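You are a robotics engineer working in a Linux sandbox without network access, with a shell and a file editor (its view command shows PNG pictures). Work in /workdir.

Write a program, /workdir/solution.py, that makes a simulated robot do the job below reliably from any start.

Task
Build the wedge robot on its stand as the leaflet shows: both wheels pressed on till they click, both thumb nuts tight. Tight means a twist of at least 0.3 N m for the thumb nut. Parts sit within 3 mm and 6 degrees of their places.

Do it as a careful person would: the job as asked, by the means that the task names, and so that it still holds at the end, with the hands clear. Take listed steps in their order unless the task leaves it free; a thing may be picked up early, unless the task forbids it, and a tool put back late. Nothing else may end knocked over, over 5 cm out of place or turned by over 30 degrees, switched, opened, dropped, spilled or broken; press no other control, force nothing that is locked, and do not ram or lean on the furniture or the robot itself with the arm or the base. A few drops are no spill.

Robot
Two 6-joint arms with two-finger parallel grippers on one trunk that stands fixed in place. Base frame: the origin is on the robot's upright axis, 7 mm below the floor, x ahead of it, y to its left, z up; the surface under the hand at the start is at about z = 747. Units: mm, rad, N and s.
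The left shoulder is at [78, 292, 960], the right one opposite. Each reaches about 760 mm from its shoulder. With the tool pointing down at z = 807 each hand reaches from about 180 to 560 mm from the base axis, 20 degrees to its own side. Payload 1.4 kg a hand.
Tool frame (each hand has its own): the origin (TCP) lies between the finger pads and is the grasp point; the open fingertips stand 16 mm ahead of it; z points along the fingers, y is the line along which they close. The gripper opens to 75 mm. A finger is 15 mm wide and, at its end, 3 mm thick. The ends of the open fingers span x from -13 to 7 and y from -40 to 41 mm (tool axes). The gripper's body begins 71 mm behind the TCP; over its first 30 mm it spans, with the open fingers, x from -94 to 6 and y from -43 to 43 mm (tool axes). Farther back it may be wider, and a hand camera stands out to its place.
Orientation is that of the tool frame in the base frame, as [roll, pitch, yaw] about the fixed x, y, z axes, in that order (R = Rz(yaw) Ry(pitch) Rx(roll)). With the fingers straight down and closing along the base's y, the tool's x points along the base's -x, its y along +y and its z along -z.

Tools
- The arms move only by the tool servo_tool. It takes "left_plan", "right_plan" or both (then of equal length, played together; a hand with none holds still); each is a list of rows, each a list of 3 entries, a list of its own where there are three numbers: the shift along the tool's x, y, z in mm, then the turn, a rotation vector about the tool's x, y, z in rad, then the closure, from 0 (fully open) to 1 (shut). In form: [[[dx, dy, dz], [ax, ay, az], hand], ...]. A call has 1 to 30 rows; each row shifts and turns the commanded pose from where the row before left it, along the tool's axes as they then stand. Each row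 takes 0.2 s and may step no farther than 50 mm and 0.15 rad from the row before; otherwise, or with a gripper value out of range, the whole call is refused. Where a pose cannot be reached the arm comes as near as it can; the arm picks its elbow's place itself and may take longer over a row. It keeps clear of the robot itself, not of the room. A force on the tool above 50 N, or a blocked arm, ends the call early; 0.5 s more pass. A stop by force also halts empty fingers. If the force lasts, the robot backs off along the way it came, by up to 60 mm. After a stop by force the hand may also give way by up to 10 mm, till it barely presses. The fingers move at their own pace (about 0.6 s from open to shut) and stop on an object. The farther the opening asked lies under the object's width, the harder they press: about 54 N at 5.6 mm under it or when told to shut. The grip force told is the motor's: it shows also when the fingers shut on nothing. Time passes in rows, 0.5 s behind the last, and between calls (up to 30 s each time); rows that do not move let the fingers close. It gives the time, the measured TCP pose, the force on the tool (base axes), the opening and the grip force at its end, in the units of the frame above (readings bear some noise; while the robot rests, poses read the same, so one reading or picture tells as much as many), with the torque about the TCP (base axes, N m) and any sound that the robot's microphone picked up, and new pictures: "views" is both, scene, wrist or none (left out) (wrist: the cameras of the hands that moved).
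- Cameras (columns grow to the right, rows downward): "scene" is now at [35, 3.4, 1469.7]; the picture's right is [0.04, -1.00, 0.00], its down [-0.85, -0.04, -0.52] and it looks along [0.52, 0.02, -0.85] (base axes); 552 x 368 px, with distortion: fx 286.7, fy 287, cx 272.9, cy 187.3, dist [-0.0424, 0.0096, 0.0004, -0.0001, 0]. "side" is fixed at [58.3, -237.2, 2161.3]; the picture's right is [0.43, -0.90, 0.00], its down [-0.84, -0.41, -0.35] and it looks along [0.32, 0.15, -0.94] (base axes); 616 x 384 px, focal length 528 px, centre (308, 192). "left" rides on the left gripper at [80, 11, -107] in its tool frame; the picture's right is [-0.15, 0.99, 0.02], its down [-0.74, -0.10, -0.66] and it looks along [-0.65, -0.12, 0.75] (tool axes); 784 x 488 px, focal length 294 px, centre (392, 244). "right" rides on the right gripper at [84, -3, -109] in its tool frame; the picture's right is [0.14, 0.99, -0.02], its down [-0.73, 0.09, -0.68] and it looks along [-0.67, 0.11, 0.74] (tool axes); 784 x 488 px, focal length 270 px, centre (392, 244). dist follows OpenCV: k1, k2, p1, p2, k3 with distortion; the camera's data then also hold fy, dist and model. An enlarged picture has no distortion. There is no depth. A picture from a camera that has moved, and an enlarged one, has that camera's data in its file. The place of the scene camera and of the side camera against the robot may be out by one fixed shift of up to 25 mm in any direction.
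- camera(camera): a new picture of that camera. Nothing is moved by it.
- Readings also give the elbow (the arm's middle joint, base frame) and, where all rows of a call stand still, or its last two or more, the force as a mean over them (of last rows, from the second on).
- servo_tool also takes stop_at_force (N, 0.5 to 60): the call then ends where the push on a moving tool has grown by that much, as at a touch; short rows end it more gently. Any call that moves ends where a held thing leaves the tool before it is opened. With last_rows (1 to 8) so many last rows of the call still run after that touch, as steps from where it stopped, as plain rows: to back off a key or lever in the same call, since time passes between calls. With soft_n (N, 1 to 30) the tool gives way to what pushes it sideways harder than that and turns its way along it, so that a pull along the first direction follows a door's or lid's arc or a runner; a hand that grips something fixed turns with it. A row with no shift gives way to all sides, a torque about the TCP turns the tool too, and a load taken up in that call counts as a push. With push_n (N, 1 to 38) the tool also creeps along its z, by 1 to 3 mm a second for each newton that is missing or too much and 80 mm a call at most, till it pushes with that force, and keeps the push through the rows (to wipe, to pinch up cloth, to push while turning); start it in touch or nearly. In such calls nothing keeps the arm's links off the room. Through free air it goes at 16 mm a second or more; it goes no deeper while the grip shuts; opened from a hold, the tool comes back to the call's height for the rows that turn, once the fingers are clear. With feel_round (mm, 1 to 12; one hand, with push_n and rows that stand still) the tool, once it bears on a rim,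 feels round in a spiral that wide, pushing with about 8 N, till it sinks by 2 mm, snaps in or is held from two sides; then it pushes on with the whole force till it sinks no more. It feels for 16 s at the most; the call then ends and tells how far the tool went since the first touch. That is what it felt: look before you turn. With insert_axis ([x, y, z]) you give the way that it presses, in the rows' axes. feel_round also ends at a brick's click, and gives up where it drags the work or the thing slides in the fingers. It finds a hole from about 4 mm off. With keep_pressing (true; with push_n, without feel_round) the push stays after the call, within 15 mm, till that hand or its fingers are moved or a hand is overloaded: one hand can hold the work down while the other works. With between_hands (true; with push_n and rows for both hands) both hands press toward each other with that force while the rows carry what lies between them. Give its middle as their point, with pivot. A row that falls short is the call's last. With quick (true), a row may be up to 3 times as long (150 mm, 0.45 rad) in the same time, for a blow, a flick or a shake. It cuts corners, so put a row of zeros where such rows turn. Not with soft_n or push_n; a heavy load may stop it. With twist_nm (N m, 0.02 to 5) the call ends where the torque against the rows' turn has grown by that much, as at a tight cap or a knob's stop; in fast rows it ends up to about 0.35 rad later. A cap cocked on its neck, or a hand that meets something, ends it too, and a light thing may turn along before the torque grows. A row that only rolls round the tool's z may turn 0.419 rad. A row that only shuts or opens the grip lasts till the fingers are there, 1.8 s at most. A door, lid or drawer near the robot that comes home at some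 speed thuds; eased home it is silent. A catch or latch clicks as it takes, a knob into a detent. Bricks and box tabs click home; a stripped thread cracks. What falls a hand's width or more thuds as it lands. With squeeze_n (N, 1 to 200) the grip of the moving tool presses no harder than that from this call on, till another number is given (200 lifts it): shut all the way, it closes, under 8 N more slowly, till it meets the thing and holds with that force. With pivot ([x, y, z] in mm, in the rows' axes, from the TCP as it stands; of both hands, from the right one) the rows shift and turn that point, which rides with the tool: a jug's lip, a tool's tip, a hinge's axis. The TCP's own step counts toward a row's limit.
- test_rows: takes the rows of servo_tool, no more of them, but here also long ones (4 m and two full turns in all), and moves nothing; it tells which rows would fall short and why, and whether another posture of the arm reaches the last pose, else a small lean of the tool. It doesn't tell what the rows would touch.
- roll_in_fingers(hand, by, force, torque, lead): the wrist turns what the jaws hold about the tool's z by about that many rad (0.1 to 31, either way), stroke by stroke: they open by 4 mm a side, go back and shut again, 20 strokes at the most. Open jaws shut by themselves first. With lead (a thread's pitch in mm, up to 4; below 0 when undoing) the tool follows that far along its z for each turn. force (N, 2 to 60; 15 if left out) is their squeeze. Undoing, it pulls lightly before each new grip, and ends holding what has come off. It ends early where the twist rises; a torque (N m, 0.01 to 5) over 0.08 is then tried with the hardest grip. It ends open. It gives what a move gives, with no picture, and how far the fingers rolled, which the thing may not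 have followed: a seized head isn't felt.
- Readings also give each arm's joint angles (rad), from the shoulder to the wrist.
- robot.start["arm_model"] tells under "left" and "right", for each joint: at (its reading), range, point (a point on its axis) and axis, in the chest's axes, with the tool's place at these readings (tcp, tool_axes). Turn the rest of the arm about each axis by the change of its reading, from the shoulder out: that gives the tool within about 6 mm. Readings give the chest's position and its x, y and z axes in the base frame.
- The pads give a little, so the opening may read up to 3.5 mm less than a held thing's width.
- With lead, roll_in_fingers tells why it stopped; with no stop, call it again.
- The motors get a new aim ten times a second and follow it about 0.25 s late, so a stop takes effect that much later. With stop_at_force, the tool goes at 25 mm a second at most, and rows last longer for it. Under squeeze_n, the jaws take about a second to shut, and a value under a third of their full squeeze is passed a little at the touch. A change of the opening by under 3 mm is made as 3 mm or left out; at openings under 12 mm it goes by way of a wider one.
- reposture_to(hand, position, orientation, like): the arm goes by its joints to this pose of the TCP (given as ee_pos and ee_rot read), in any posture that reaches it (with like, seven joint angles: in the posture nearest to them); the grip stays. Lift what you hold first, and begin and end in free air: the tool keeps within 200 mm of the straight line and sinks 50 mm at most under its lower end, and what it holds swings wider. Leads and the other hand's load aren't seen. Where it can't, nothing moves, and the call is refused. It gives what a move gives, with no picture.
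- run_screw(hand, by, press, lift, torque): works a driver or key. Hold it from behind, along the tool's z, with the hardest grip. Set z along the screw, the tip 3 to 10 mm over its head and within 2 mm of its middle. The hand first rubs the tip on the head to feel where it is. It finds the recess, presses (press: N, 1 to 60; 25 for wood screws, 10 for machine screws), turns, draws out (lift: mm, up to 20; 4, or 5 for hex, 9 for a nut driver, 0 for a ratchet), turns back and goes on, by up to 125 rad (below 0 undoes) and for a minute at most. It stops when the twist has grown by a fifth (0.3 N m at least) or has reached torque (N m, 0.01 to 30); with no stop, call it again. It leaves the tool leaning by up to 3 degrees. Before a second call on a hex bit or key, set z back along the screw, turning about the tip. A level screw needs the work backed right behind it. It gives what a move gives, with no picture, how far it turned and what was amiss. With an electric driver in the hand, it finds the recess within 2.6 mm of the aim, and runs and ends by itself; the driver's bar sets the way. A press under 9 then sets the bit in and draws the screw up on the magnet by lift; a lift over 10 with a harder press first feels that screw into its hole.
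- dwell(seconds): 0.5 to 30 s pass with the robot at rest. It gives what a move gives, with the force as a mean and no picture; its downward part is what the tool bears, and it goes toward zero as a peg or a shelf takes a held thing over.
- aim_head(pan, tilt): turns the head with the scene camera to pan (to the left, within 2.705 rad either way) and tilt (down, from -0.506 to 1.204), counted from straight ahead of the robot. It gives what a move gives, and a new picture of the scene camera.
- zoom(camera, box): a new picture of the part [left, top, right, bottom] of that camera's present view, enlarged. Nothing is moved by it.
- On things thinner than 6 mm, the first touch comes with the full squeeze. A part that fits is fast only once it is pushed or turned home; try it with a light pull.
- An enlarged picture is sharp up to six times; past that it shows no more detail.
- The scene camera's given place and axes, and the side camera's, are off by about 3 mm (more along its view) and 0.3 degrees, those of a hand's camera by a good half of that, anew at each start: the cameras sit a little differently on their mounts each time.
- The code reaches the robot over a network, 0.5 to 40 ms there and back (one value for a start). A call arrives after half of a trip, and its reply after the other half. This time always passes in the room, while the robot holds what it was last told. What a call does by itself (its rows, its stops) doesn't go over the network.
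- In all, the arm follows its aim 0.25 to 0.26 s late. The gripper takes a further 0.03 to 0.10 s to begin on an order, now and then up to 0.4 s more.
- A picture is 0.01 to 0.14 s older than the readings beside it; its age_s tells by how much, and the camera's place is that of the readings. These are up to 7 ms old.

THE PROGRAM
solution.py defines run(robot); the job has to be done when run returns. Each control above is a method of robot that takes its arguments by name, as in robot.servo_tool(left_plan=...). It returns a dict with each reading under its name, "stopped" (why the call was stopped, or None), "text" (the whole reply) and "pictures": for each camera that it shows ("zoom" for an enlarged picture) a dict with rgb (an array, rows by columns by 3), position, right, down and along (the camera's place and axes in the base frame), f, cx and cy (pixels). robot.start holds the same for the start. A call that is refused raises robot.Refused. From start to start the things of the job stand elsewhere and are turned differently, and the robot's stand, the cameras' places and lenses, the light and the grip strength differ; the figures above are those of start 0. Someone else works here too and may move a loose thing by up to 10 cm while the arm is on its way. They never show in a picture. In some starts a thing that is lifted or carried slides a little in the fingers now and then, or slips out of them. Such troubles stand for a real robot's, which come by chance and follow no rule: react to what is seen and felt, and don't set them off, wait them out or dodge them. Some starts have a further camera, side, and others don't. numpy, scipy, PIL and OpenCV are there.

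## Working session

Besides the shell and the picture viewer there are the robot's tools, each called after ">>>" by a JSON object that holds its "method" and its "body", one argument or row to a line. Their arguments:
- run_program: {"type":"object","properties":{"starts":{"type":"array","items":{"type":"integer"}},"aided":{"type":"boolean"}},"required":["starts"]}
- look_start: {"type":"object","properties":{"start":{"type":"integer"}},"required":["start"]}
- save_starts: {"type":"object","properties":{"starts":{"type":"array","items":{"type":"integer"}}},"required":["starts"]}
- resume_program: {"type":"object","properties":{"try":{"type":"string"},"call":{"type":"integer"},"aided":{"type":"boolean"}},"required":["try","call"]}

Start 0 reads:
t: 0.0
left_ee_pos: [283.6, 177.0, 992.0]
left_ee_rot: [3.135, 0.0, 3.138]
left_force: [-1.1, 0.8, -0.4]
left_torque: [0.02, -0.03, 0.03]
left_gripper_width: 74.9
left_gripper_force: 0.0
left_joint angles: [0.435, 0.087, 0.0, 1.686, 1.37, 1.576, 0.431]
left_elbow: [99.0, 282.0, 1223.2]
right_ee_pos: [283.8, -427.7, 990.4]
right_ee_rot: [-3.133, 0.0, 3.14]
right_force: [0.7, -0.2, -0.6]
right_torque: [-0.01, -0.01, -0.02]
right_gripper_width: 74.9
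right_gripper_force: 0.0
right_joint angles: [-0.442, 0.091, 0.0, 1.689, 1.358, 1.58, -0.44]
right_elbow: [100.1, -319.2, 1222.8]
chest position: [0.1, 0.2, 960.2]
chest axes: [[1.0, -0.0003, 0.0], [0.0003, 1.0, 0.0], [0.0, 0.0, 1.0]]
head pan, tilt: [0.042, 1.025]
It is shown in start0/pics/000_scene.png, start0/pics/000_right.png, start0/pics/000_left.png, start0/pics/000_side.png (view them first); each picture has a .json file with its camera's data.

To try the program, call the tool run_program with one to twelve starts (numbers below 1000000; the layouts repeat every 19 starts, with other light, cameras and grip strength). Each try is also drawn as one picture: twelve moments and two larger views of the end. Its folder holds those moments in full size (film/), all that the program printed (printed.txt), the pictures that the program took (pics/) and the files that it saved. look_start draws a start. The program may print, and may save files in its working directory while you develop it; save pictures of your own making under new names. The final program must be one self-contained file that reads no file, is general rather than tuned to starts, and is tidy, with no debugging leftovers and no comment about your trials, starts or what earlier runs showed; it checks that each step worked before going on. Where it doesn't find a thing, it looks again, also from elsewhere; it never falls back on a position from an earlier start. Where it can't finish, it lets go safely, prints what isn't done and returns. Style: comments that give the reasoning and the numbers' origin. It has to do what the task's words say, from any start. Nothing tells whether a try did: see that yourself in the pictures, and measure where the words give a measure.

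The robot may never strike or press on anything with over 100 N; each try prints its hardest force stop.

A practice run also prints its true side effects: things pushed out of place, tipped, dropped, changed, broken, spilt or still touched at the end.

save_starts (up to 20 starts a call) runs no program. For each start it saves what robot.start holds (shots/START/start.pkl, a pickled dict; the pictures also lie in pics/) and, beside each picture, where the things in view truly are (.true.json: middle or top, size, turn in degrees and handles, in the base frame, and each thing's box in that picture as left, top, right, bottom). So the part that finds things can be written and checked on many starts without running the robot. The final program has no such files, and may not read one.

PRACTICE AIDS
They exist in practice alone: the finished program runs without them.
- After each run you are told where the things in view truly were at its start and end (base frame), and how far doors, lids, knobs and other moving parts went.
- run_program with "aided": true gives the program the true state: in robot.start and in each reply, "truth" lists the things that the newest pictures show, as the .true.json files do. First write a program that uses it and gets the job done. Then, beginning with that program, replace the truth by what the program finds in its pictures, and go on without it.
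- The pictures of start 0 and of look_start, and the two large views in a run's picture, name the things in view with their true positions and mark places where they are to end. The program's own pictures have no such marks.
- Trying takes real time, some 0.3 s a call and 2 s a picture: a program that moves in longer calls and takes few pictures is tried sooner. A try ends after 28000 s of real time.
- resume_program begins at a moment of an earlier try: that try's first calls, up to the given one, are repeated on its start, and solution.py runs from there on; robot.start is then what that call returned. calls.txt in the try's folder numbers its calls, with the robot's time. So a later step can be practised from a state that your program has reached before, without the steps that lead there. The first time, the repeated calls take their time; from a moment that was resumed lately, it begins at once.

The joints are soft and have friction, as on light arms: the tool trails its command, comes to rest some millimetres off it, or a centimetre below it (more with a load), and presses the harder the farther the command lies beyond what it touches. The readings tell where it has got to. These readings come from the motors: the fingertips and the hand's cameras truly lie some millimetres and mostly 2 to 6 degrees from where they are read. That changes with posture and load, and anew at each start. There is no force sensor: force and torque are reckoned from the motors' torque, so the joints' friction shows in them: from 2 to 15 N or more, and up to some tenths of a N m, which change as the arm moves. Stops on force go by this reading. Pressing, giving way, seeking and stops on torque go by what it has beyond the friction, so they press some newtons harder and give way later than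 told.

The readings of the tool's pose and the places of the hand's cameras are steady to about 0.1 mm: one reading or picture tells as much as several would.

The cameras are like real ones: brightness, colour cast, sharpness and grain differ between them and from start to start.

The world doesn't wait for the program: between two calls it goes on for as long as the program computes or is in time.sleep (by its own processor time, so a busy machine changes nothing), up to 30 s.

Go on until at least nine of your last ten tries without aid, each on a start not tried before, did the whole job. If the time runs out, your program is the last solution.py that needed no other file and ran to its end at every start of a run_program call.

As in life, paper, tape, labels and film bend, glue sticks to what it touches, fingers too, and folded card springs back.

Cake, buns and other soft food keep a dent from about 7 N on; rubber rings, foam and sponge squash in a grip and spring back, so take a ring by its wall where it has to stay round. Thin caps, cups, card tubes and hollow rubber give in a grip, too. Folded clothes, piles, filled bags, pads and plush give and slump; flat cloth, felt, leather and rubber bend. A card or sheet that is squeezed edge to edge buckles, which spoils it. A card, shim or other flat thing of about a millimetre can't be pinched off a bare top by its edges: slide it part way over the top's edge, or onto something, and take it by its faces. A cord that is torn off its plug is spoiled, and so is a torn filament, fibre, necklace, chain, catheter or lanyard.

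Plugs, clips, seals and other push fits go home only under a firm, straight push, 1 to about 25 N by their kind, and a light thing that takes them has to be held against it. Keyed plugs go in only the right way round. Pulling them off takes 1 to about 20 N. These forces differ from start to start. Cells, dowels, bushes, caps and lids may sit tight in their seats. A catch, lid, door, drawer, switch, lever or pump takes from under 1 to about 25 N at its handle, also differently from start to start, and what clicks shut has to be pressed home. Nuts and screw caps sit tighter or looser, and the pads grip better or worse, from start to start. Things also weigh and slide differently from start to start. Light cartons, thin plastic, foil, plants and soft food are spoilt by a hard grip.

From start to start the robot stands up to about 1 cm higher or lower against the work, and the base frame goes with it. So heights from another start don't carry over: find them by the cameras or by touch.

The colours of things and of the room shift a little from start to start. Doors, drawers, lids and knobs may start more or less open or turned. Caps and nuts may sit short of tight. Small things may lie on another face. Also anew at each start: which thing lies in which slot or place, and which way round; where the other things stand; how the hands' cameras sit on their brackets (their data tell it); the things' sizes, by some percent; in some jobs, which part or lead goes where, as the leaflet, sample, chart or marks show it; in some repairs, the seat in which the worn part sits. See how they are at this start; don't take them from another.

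```bash
cd /workdir && ls -laR . | head -50 && for f in start0/pics/*.json; do echo $f; cat $f; echo; done; nproc; free -g; python3 -V
```

```text
.:
total 16
drwxr-xr-x  4 agent agent 4096 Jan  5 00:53 .
drwxr-xr-x 22 root  root  4096 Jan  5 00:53 ..
drwxr-xr-x  2 agent agent 4096 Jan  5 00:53 pics
drwxr-xr-x  3 agent agent 4096 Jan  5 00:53 start0

./pics:
total 8
drwxr-xr-x 2 agent agent 4096 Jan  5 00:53 .
drwxr-xr-x 4 agent agent 4096 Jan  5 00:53 ..

./start0:
total 12
drwxr-xr-x 3 agent agent 4096 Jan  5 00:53 .
drwxr-xr-x 4 agent agent 4096 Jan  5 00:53 ..
drwxr-xr-x 2 agent agent 4096 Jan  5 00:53 pics

./start0/pics:
total 1704
drwxr-xr-x 2 agent agent   4096 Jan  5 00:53 .
drwxr-xr-x 3 agent agent   4096 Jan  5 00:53 ..
-rw-r--r-- 1 agent agent    197 Jan  1  1970 000_left.json
-rw-r--r-- 1 agent agent 541091 Jan  1  1970 000_left.png
-rw-r--r-- 1 agent agent    196 Jan  1  1970 000_right.json
-rw-r--r-- 1 agent agent 541903 Jan  1  1970 000_right.png
-rw-r--r-- 1 agent agent    269 Jan  1  1970 000_scene.json
-rw-r--r-- 1 agent agent 274808 Jan  1  1970 000_scene.png
-rw-r--r-- 1 agent agent    196 Jan  1  1970 000_side.json
-rw-r--r-- 1 agent agent 350935 Jan  1  1970 000_side.png
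start0/pics/000_left.json
{"position": [202.8, 187.3, 1097.8], "right": [0.158, 0.9873, -0.0154], "down": [0.7426, -0.1085, 0.6609], "along": [0.6508, -0.1158, -0.7503], "f": 294.2, "cx": 392.0, "cy": 244.0, "age_s": 0.043}
start0/pics/000_right.json
{"position": [199.5, -429.6, 1099.0], "right": [-0.141, 0.9899, 0.0142], "down": [0.7302, 0.0943, 0.6766], "along": [0.6685, 0.1058, -0.7362], "f": 270.2, "cx": 392.0, "cy": 244.0, "age_s": 0.023}
start0/pics/000_scene.json
{"position": [35.0, 3.4, 1469.7], "right": [0.0423, -0.9991, 0.0], "down": [-0.854, -0.0362, -0.519], "along": [0.5185, 0.022, -0.8548], "f": 286.7, "cx": 272.9, "cy": 187.3, "fy": 287.0, "dist": [-0.0424, 0.0096, 0.0004, -0.0001, 0], "model": "radial", "age_s": 0.032}
start0/pics/000_side.json
{"position": [58.3, -237.2, 2161.3], "right": [0.4342, -0.9008, 0.0], "down": [-0.8439, -0.4068, -0.3498], "along": [0.3151, 0.1519, -0.9368], "f": 527.5, "cx": 308.0, "cy": 192.0, "age_s": 0.062}
2
               total        used        free      shared  buff/cache   available
Mem:               3           0           3           0           0           3
Swap:              0           0           0
Python 3.13.15
```

View /workdir/start0/pics/000_scene.png

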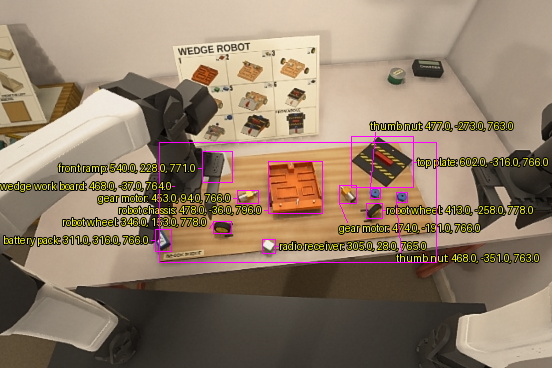

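View /workdir/start0/pics/000_right.png

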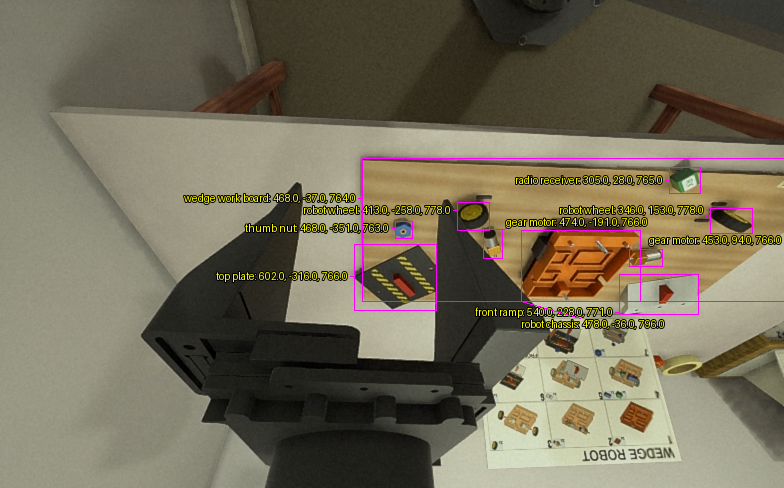

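View /workdir/start0/pics/000_left.png

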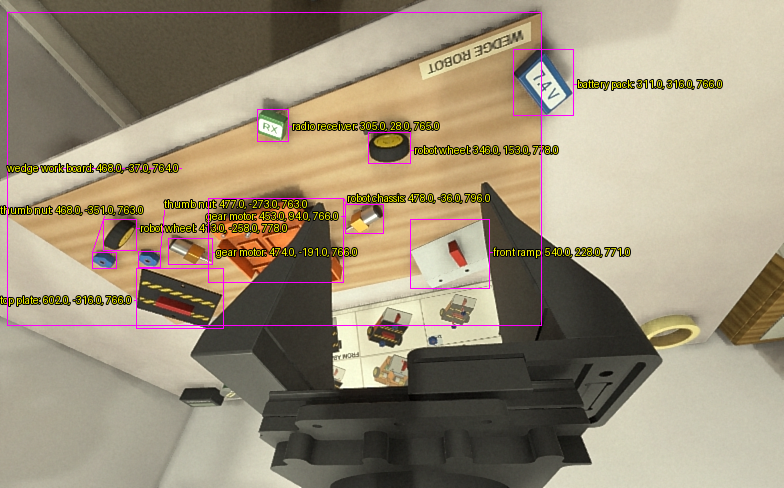

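View /workdir/start0/pics/000_side.png

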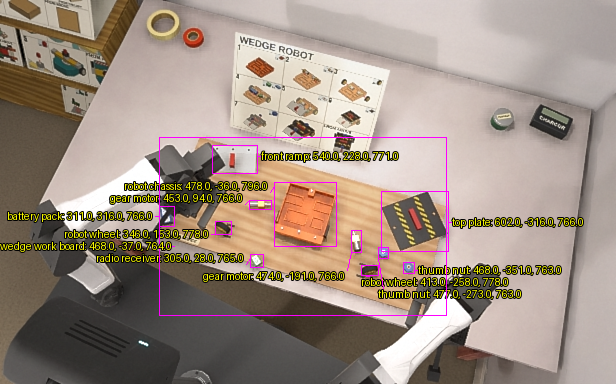

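>>> {"method": "save_starts", "body": {
  "starts": [0,1,2,3,4,5,6,7,8,9,10,11,12,13,14,15,16,17,18,19]
}}

```text
shots/0: start.pkl, pics/000_scene.true.json, pics/000_right.true.json, pics/000_left.true.json, pics/000_side.true.json
shots/1: start.pkl, pics/000_scene.true.json, pics/000_right.true.json, pics/000_left.true.json, pics/000_side.true.json
shots/2: start.pkl, pics/000_scene.true.json, pics/000_right.true.json, pics/000_left.true.json, pics/000_side.true.json
shots/3: start.pkl, pics/000_scene.true.json, pics/000_right.true.json, pics/000_left.true.json, pics/000_side.true.json
shots/4: start.pkl, pics/000_scene.true.json, pics/000_right.true.json, pics/000_left.true.json, pics/000_side.true.json
shots/5: start.pkl, pics/000_scene.true.json, pics/000_right.true.json, pics/000_left.true.json, pics/000_side.true.json
shots/6: start.pkl, pics/000_scene.true.json, pics/000_right.true.json, pics/000_left.true.json, pics/000_side.true.json
shots/7: start.pkl, pics/000_scene.true.json, pics/000_right.true.json, pics/000_left.true.json, pics/000_side.true.json
shots/8: start.pkl, pics/000_scene.true.json, pics/000_right.true.json, pics/000_left.true.json, pics/000_side.true.json
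shots/9: start.pkl, pics/000_scene.true.json, pics/000_right.true.json, pics/000_left.true.json, pics/000_side.true.json
shots/10: start.pkl, pics/000_scene.true.json, pics/000_right.true.json, pics/000_left.true.json, pics/000_side.true.json
shots/11: start.pkl, pics/000_scene.true.json, pics/000_right.true.json, pics/000_left.true.json, pics/000_side.true.json
shots/12: start.pkl, pics/000_scene.true.json, pics/000_right.true.json, pics/000_left.true.json, pics/000_side.true.json
shots/13: start.pkl, pics/000_scene.true.json, pics/000_right.true.json, pics/000_left.true.json, pics/000_side.true.json
shots/14: start.pkl, pics/000_scene.true.json, pics/000_right.true.json, pics/000_left.true.json, pics/000_side.true.json
shots/15: start.pkl, pics/000_scene.true.json, pics/000_right.true.json, pics/000_left.true.json, pics/000_side.true.json
shots/16: start.pkl, pics/000_scene.true.json, pics/000_right.true.json, pics/000_left.true.json, pics/000_side.true.json
shots/17: start.pkl, pics/000_scene.true.json, pics/000_right.true.json, pics/000_left.true.json, pics/000_side.true.json
shots/18: start.pkl, pics/000_scene.true.json, pics/000_right.true.json, pics/000_left.true.json, pics/000_side.true.json
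shots/19: start.pkl, pics/000_scene.true.json, pics/000_right.true.json, pics/000_left.true.json, pics/000_side.true.json
```

```bash
cd /workdir && cat > solution.py <<'EOF'
import numpy as np, pickle
def run(robot):
    s = robot.start
    for k,v in s.items():
        if k!='pictures': print(k, v)
    for box in ([170,30,330,145],[170,45,250,100],[220,45,300,100],[260,45,330,100],[180,80,260,145],[240,80,320,145],[255,150,345,220]):
        r = robot.zoom(camera='scene', box=box)
        print(r['text'], {k:(v.shape if k=='rgb' else v) for k,v in r['pictures']['zoom'].items()})
    for box in ([260,175,350,255],[340,180,450,280],[200,140,290,240]):
        r = robot.zoom(camera='side', box=box)
        print(r['text'], {k:(v.shape if k=='rgb' else v) for k,v in r['pictures']['zoom'].items()})
EOF
```

```text
(no output)
```

>>> {"method": "run_program", "body": {
  "starts": [0],
  "aided": true
}}

```text
start 0: the program ran to its end; ended at 0 s after 10 calls; force stops 0; side effects: none; picture: runs/002_start0/film.png
truly, at the start (base frame, mm): gear motor middle [453.0, 94.0, 766.0], turned 116.0 degrees; gear motor middle [474.0, -191.0, 766.0], turned 36.0 degrees; battery pack middle [311.0, 316.0, 766.0], turned 39.0 degrees; radio receiver middle [305.0, 28.0, 765.0], turned 59.0 degrees; front ramp middle [540.0, 228.0, 771.0], turned -67.0 degrees; top plate middle [602.0, -316.0, 766.0], turned 46.0 degrees; robot wheel middle [346.0, 153.0, 778.0], turned 86.0 degrees; robot wheel middle [413.0, -258.0, 778.0], turned -52.0 degrees; thumb nut middle [468.0, -351.0, 763.0], turned -172.0 degrees; thumb nut middle [477.0, -273.0, 763.0], turned -169.0 degrees; robot chassis middle [478.0, -36.0, 796.0], turned -81.0 degrees;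 wedge work board middle [468.0, -37.0, 764.0], turned -81.0 degrees
truly, at the end (base frame, mm): gear motor middle [453.0, 94.0, 766.0], turned 116.0 degrees; gear motor middle [474.0, -191.0, 766.0], turned 36.0 degrees; battery pack middle [311.0, 316.0, 766.0], turned 39.0 degrees; radio receiver middle [305.0, 28.0, 765.0], turned 59.0 degrees; front ramp middle [540.0, 228.0, 771.0], turned -67.0 degrees; top plate middle [602.0, -316.0, 766.0], turned 46.0 degrees; robot wheel middle [346.0, 153.0, 778.0], turned 86.0 degrees; robot wheel middle [413.0, -258.0, 778.0], turned -52.0 degrees; thumb nut middle [468.0, -351.0, 763.0], turned -172.0 degrees; thumb nut middle [477.0, -273.0, 763.0], turned -169.0 degrees; robot chassis middle [478.0, -36.0, 796.0], turned -81.0 degrees; wedge work board middle [468.0, -37.0, 764.0], turned -81.0 degrees
), 'f': 1878.6, 'cx': 693.8, 'cy': 946.2, 'age_s': 0.033, 'rgb': (372, 552, 3)}
6.61 times; it has an f, cx and cy of its own {'position': array([  35. ,    3.5, 1469.7]), 'right': array([ 0.0426, -0.9991,  0.    ]), 'down': array([-0.854 , -0.0365, -0.519 ]), 'along': array([ 0.5185,  0.0221, -0.8548]), 'f': 1895.7, 'cx': 362.2, 'cy': 951.5, 'age_s': 0.019, 'rgb': (372, 552, 3)}
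6.61 times; it has an f, cx and cy of its own {'position': array([  35. ,    3.4, 1469.7]), 'right': array([ 0.0426, -0.9991,  0.    ]), 'down': array([-0.854 , -0.0365, -0.519 ]), 'along': array([ 0.5185,  0.0221, -0.8548]), 'f': 1895.7, 'cx': 127.9, 'cy': 951.5, 'age_s': 0.026, 'rgb': (372, 552, 3)}
5.64 times; it has an f, cx and cy of its own {'position': array([  35. ,    3.4, 1469.7]), 'right': array([ 0.0426, -0.9991,  0.    ]), 'down': array([-0.854 , -0.0365, -0.519 ]), 'along': array([ 0.5185,  0.0221, -0.8548]), 'f': 1616.4, 'cx': 576.8, 'cy': 610.7, 'age_s': 0.033, 'rgb': (372, 552, 3)}
5.67 times; it has an f, cx and cy of its own {'position': array([  35. ,    3.4, 1469.7]), 'right': array([ 0.0426, -0.9991,  0.    ]), 'down': array([-0.854 , -0.0365, -0.519 ]), 'along': array([ 0.5185,  0.0221, -0.8548]), 'f': 1624.9, 'cx': 235.3, 'cy': 612.0, 'age_s': 0.019, 'rgb': (372, 552, 3)}
5.31 times; it has an f, cx and cy of its own {'position': array([  35. ,    3.4, 1469.7]), 'right': array([ 0.0426, -0.9991,  0.    ]), 'down': array([-0.854 , -0.0365, -0.519 ]), 'along': array([ 0.5185,  0.0221, -0.8548]), 'f': 1522.1, 'cx': 131.4, 'cy': 198.2, 'age_s': 0.049, 'rgb': (372, 552, 3)}
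4.80 times; it has an f, cx and cy of its own {'position': array([  58.3, -237.2, 2161.3]), 'right': array([ 0.4342, -0.9008,  0.    ]), 'down': array([-0.8439, -0.4068, -0.3498]), 'along': array([ 0.3151,  0.1519, -0.9368]), 'f': 2532.1, 'cx': 322.4, 'cy': 81.6, 'age_s': 0.086, 'rgb': (384, 616, 3)}
3.84 times; it has an f, cx and cy of its own {'position': array([  58.3, -237.2, 2161.3]), 'right': array([ 0.4342, -0.9008,  0.    ]), 'down': array([-0.8439, -0.4068, -0.3498]), 'along': array([ 0.3151,  0.1519, -0.9368]), 'f': 2025.7, 'cx': -26.1, 'cy': 46.1, 'age_s': 0.05, 'rgb': (384, 616, 3)}
3.84 times; it has an f, cx and cy of its own {'position': array([  58.3, -237.2, 2161.3]), 'right': array([ 0.4342, -0.9008,  0.    ]), 'down': array([-0.8439, -0.4068, -0.3498]), 'along': array([ 0.3151,  0.1519, -0.9368]), 'f': 2025.7, 'cx': 549.9, 'cy': 199.7, 'age_s': 0.09, 'rgb': (384, 616, 3)}
```

```bash
cd /workdir && ls -R runs | head -80; cat runs/002_start0/printed.txt | cut -c1-6000; cat shots/0/pics/000_scene.true.json
```

```text
runs:
002_start0

runs/002_start0:
calls.txt
film
film.png
pics
printed.txt
solution.py

runs/002_start0/film:
00_0s.png
01_0s.png
02_0s.png
03_0s.png
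04_0s.png
05_0s.png
06_0s.png
07_0s.png
08_0s.png
09_0s.png
10_0s.png
11_0s.png

runs/002_start0/pics:
000_left.json
000_left.png
000_right.json
000_right.png
000_scene.json
000_scene.png
000_side.json
000_side.png
001_zoom.json
001_zoom.png
002_zoom.json
002_zoom.png
003_zoom.json
003_zoom.png
004_zoom.json
004_zoom.png
005_zoom.json
005_zoom.png
006_zoom.json
006_zoom.png
007_zoom.json
007_zoom.png
008_zoom.json
008_zoom.png
009_zoom.json
009_zoom.png
010_zoom.json
010_zoom.png
stopped None
text t: 0.0
left_ee_pos: [283.6, 177.0, 992.0]
left_ee_rot: [3.135, 0.0, 3.138]
left_force: [-1.1, 0.8, -0.4]
left_torque: [0.02, -0.03, 0.03]
left_gripper_width: 74.9
left_gripper_force: 0.0
left_joint angles: [0.435, 0.087, 0.0, 1.686, 1.37, 1.576, 0.431]
left_elbow: [99.0, 282.0, 1223.2]
right_ee_pos: [283.8, -427.7, 990.4]
right_ee_rot: [-3.133, 0.0, 3.14]
right_force: [0.7, -0.2, -0.6]
right_torque: [-0.01, -0.01, -0.02]
right_gripper_width: 74.9
right_gripper_force: 0.0
right_joint angles: [-0.442, 0.091, 0.0, 1.689, 1.358, 1.58, -0.44]
right_elbow: [100.1, -319.2, 1222.8]
chest position: [0.1, 0.2, 960.2]
chest axes: [[1.0, -0.0003, 0.0], [0.0003, 1.0, 0.0], [0.0, 0.0, 1.0]]
head pan, tilt: [0.042, 1.025]
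t 0.0
left_ee_pos [283.6, 177.0, 992.0]
left_ee_rot [3.135, 0.0, 3.138]
left_force [-1.1, 0.8, -0.4]
left_torque [0.02, -0.03, 0.03]
left_gripper_width 74.9
left_gripper_force 0.0
left_joint angles [0.435, 0.087, 0.0, 1.686, 1.37, 1.576, 0.431]
left_elbow [99.0, 282.0, 1223.2]
right_ee_pos [283.8, -427.7, 990.4]
right_ee_rot [-3.133, 0.0, 3.14]
right_force [0.7, -0.2, -0.6]
right_torque [-0.01, -0.01, -0.02]
right_gripper_width 74.9
right_gripper_force 0.0
right_joint angles [-0.442, 0.091, 0.0, 1.689, 1.358, 1.58, -0.44]
right_elbow [100.1, -319.2, 1222.8]
chest position [0.1, 0.2, 960.2]
chest axes [[1.0, -0.0003, 0.0], [0.0003, 1.0, 0.0], [0.0, 0.0, 1.0]]
head pan, tilt [0.042, 1.025]
truth [{'name': 'gear motor', 'centre': [453.0, 94.0, 766.0], 'size': [21.0, 21.0, 61.0], 'yaw': 116.0, 'tilt': 90, 'foot_top_z': [756.0, 777.0]}, {'name': 'gear motor', 'centre': [474.0, -191.0, 766.0], 'size': [21.0, 21.0, 61.0], 'yaw': 36.0, 'tilt': 90, 'foot_top_z': [756.0, 777.0]}, {'name': 'battery pack', 'centre': [311.0, 316.0, 766.0], 'size': [54.0, 29.0, 20.0], 'yaw': 39.0, 'tilt': 0, 'foot_top_z': [756.0, 776.0]}, {'name': 'radio receiver', 'centre': [305.0, 28.0, 765.0], 'size': [27.0, 23.0, 18.0], 'yaw': 59.0, 'tilt': 0, 'foot_top_z': [756.0, 774.0]}, {'name': 'front ramp', 'centre': [540.0, 228.0, 771.0], 'size': [134.0, 70.0, 31.0], 'yaw': -67.0, 'tilt': 0, 'foot_top_z': [756.0, 786.0]}, {'name': 'top plate', 'centre': [602.0, -316.0, 766.0], 'size': [134.0, 144.0, 20.0], 'yaw': 46.0, 'tilt': 0, 'foot_top_z': [756.0, 776.0]}, {'name': 'robot wheel', 'centre': [346.0, 153.0, 778.0], 'size': [46.0, 46.0, 15.0], 'yaw': 86.0, 'tilt': 90, 'foot_top_z': [751.0, 805.0]}, {'name': 'robot wheel', 'centre': [413.0, -258.0, 778.0], 'size': [46.0, 46.0, 15.0], 'yaw': -52.0, 'tilt': 90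, 'foot_top_z': [751.0, 805.0]}, {'name': 'thumb nut', 'centre': [468.0, -351.0, 763.0], 'size': [29.0, 25.0, 14.0], 'yaw': -172.0, 'tilt': 0, 'foot_top_z': [756.0, 770.0]}, {'name': 'thumb nut', 'centre': [477.0, -273.0, 763.0], 'size': [29.0, 25.0, 14.0], 'yaw': -169.0, 'tilt': 0, 'foot_top_z': [756.0, 770.0]}, {'name': 'robot chassis', 'centre': [478.0, -36.0, 796.0], 'size': [134.0, 144.0, 41.0], 'yaw': -81.0, 'tilt': 0, 'foot_top_z': [775.0, 816.0]}, {'name': 'wedge work board', 'centre': [468.0, -37.0, 764.0], 'size': [749.0, 317.0, 35.0], 'yaw': -81.0, 'tilt': 0, 'foot_top_z': [747.0, 782.0]}]
arm_model {'left': {'at': [0.43424, 0.08796, 0.0, 1.68599, 1.37008, 1.57656, 0.43162], 'range': [[-2.58309, 3.01942], [-1.53589, 2.05949], [0.0, 0.0], [0.03491, 3.05433], [-1.53589, 1.53589], [0.03491, 3.10669], [-2.05949, 2.05949]], 'point': [[60.0, 300.0, -40.9], [78.1, 291.6, 0.0], [78.1, 291.6, 0.0], [99.2, 281.8, 263.0], [327.9, 175.8, 272.3], [363.5, 159.3, 198.2], [327.7, 176.1, 163.0]], 'axis': [[0.0, 0.0, -1.0], [0.4207, 0.9072, 0.0], [0.0, 0.0, 0.0], [0.4207, 0.9072, 0.0], [0.4207, 0.9072, 0.0], [0.9072, -0.4207, -0.0023], [-0.0003, -0.0061, 1.0]], 'slides': [False, False, False, False, False, False, False], 'tcp': [283.8, 177.0, 32.0], 'tool_axes': [[-1.0, 0.0026, -0.0003], [0.0026, 1.0, 0.0061], [0.0003, 0.0061, -1.0]]}, 'right': {'at': [-0.44104, 0.09128, 0.0, 1.68896, 1.35804, 1.579, -0.43965], 'range': [[-2.58309, 3.01942], [-1.53589, 2.05949], [0.0, 0.0], [0.03491, 3.05433], [-1.53589, 1.53589], [0.03491, 3.10669], [-2.05949, 2.05949]], 'point': [[60.0, -300.0, -40.9], [78.1, -308.5, 0.0], [78.1, -308.5, 0.0], [99.9, -318.8, 262.9], [327.9, -426.4, 270.6], [363.8, -443.4, 196.7], [328.0, -426.8, 161.3]], 'axis': [[0.0, 0.0, 1.0], [0.4268, 0.9043, 0.0], [0.0,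 0.0, 0.0], [0.4268, 0.9043, 0.0], [0.4268, 0.9043, 0.0], [-0.9043, 0.4268, -0.0032], [-0.0006, -0.0087, -1.0]], 'slides': [False, False, False, False, False, False, False], 'tcp': [284.0, -427.9, 30.4], 'tool_axes': [[-1.0, 0.0014, 0.0006], [0.0014, 1.0, -0.0087], [-0.0006, -0.0087, -1.0]]}}
3.16 times; it has an f, cx and cy of its own {'position': array([  35. ,    3.4, 1469.7]), 'right': array([ 0.0426, -0.9991,  0.    ]), 'down': array([-0.854 , -0.0364, -0.519 ]), 'along': array([ 0.5185,  0.0221, -0.8548]), 'f': 907.3, 'cx': 349.9, 'cy': 506.1, 'age_s': 0.026, 'rgb': (372, 552, 3)}
6.55 times; it has an f, cx and cy of its own {'position': array([  35. ,    3.5, 1469.7]), 'right': array([ 0.0426, -0.9991,  0.    ]), 'down': array([-0.854 , -0.0364, -0.519 ]), 'along': array([ 0.5185,  0.0221, -0.8548]), 'f': 1878.6, 'cx': 693.8, 'cy': 946.2, 'age_s': 0.033, 'rgb': (372, 552, 3)}
6.61 times; it has an f, cx and cy of its own {'position': array([  35. ,    3.5, 1469.7]), 'right': array([ 0.0426, -0.9991,  0.    ]), 'down': array([-0.854 , -0.0365, -0.519 ]), 'along': array([ 0.5185,  0.0221, -0.8548]), 'f': 1895.7, 'cx': 362.2, 'cy': 951.5, 'age_s': 0.019, 'rgb': (372, 552, 3)}
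6.61 times; it has an f, cx and cy of its own {'position': array([  35. ,    3.4, 1469.7]), 'right': array([ 0.0426, -0.9991,  0.    ]), 'down': array([-0.854 , -0.0365, -0.519 ]), 'along': array([ 0.5185,  0.0221, -0.8548]), 'f': 1895.7, 'cx': 127.9, 'cy': 951.5, 'age_s': 0.026, 'rgb': (372, 552, 3)}
5.64 times; it has an f, cx and cy of its own {'position': array([  35. ,    3.4, 1469.7]), 'right': array([ 0.0426, -0.9991,  0.    ]), 'down': array([-0.854 , -0.0365, -0.519 ]), 'along': array([ 0.5185,  0.0221, -0.8548]), 'f': 1616.4, 'cx': 576.8, 'cy': 610.7, 'age_s': 0.033, 'rgb': (372, 552, 3)}
5.67 times; it has an f, cx and cy of its own {'position': array([  35. ,    3.4, 1469.7]), 'right': array([ 0.0426, -0.9991,  0.    ]), 'down': array([-0.854 , -0.0365, -0.519 ]), 'along': array([ 0.5185,  0.0221, -0.8548]), 'f': 1624.9, 'cx': 235.3, 'cy': 612.0, 'age_s': 0.019, 'rgb': (372, 552, 3)}
5.31 times; it has an f, cx and cy of its own {'position': array([  35. ,    3.4, 1469.7]), 'right': array([ 0.0426, -0.9991,  0.    ]), 'down': array([-0.854 , -0.0365, -0.519 ]), 'along': array([ 0.5185,  0.0221, -0.8548]), 'f': 1522.1, 'cx': 131.4, 'cy': 198.2, 'age_s': 0.049, 'rgb': (372, 552, 3)}
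4.80 times; it has an f, cx and cy of its own {'position': array([  58.3, -237.2, 2161.3]), 'right': array([ 0.4342, -0.9008,  0.    ]), 'down': array([-0.8439, -0.4068, -0.3498]), 'along': array([ 0.3151,  0.1519, -0.9368]), 'f': 2532.1, 'cx': 322.4, 'cy': 81.6, 'age_s': 0.086, 'rgb': (384, 616, 3)}
3.84 times; it has an f, cx and cy of its own {'position': array([  58.3, -237.2, 2161.3]), 'right': array([ 0.4342, -0.9008,  0.    ]), 'down': array([-0.8439, -0.4068, -0.3498]), 'along': array([ 0.3151,  0.1519, -0.9368]), 'f': 2025.7, 'cx': -26.1, 'cy': 46.1, 'age_s': 0.05, 'rgb': (384, 616, 3)}
3.84 times; it has an f, cx and cy of its own {'position': array([  58.3, -237.2, 2161.3]), 'right': array([ 0.4342, -0.9008,  0.    ]), 'down': array([-0.8439, -0.4068, -0.3498]), 'along': array([ 0.3151,  0.1519, -0.9368]), 'f': 2025.7, 'cx': 549.9, 'cy': 199.7, 'age_s': 0.09, 'rgb': (384, 616, 3)}
{"time_s": 0.0, "things": [{"name": "gear motor", "centre": [453.0, 94.0, 766.0], "size": [21.0, 21.0, 61.0], "yaw": 116.0, "tilt": 90, "foot_top_z": [756.0, 777.0], "box": [237, 190, 258, 203]}, {"name": "gear motor", "centre": [474.0, -191.0, 766.0], "size": [21.0, 21.0, 61.0], "yaw": 36.0, "tilt": 90, "foot_top_z": [756.0, 777.0], "box": [339, 185, 356, 203]}, {"name": "battery pack", "centre": [311.0, 316.0, 766.0], "size": [54.0, 29.0, 20.0], "yaw": 39.0, "tilt": 0, "foot_top_z": [756.0, 776.0], "box": [155, 229, 171, 251]}, {"name": "radio receiver", "centre": [305.0, 28.0, 765.0], "size": [27.0, 23.0, 18.0], "yaw": 59.0, "tilt": 0, "foot_top_z": [756.0, 774.0], "box": [262, 239, 275, 253]}, {"name": "front ramp", "centre": [540.0, 228.0, 771.0], "size": [134.0, 70.0, 31.0], "yaw": -67.0, "tilt": 0, "foot_top_z": [756.0, 786.0], "box": [202, 151, 232, 182]}, {"name": "top plate",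 "centre": [602.0, -316.0, 766.0], "size": [134.0, 144.0, 20.0], "yaw": 46.0, "tilt": 0, "foot_top_z": [756.0, 776.0], "box": [351, 136, 413, 187]}, {"name": "robot wheel", "centre": [346.0, 153.0, 778.0], "size": [46.0, 46.0, 15.0], "yaw": 86.0, "tilt": 90, "foot_top_z": [751.0, 805.0], "box": [213, 221, 231, 233]}, {"name": "robot wheel", "centre": [413.0, -258.0, 778.0], "size": [46.0, 46.0, 15.0], "yaw": -52.0, "tilt": 90, "foot_top_z": [751.0, 805.0], "box": [366, 203, 382, 218]}, {"name": "thumb nut", "centre": [468.0, -351.0, 763.0], "size": [29.0, 25.0, 14.0], "yaw": -172.0, "tilt": 0, "foot_top_z": [756.0, 770.0], "box": [396, 192, 407, 202]}, {"name": "thumb nut", "centre": [477.0, -273.0, 763.0], "size": [29.0, 25.0, 14.0], "yaw": -169.0, "tilt": 0, "foot_top_z": [756.0, 770.0], "box": [370, 188, 380, 198]}, {"name": "robot chassis", "centre": [478.0, -36.0, 796.0], "size": [134.0, 144.0, 41.0], "yaw": -81.0, "tilt": 0, "foot_top_z": [775.0, 816.0], "box": [268, 161, 322, 213]}, {"name": "wedge work board", "centre": [468.0, -37.0, 764.0], "size": [749.0, 317.0, 35.0], "yaw": -81.0, "tilt": 0, "foot_top_z": [747.0, 782.0], "box": [159, 142, 436, 262]}]}
```

```bash
cd /workdir && mkdir -p tools tmp && cat > tools/mont.py <<'EOF'
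import sys
from PIL import Image, ImageDraw
def mont(files, out, cols=2, scale=1.0, label=True):
    ims=[Image.open(f).convert('RGB') for f in files]
    ims=[i.resize((int(i.width*scale),int(i.height*scale)),Image.LANCZOS) for i in ims]
    w=max(i.width for i in ims);h=max(i.height for i in ims)
    rows=(len(ims)+cols-1)//cols
    M=Image.new('RGB',(w*cols,h*rows))
    for k,i in enumerate(ims):
        if label:
            d=ImageDraw.Draw(i); t='/'.join(files[k].split('/')[-3:]).replace('pics/','').replace('.png','')
            d.rectangle([0,0,6*len(t)+4,12],fill=(0,0,0)); d.text((2,0),t,fill=(255,255,0))
        M.paste(i,((k%cols)*w,(k//cols)*h))
    M.save(out)
if __name__=='__main__':
    out=sys.argv[1];cols=int(sys.argv[2]);scale=float(sys.argv[3])
    mont(sys.argv[4:],out,cols,scale)
EOF
python3 tools/mont.py tmp/a.png 2 1.4 runs/002_start0/pics/00[1-6]_zoom.png; python3 tools/mont.py tmp/b.png 2 1.3 runs/002_start0/pics/00[7-9]_zoom.png runs/002_start0/pics/010_zoom.png
```

```text
(no output)
```

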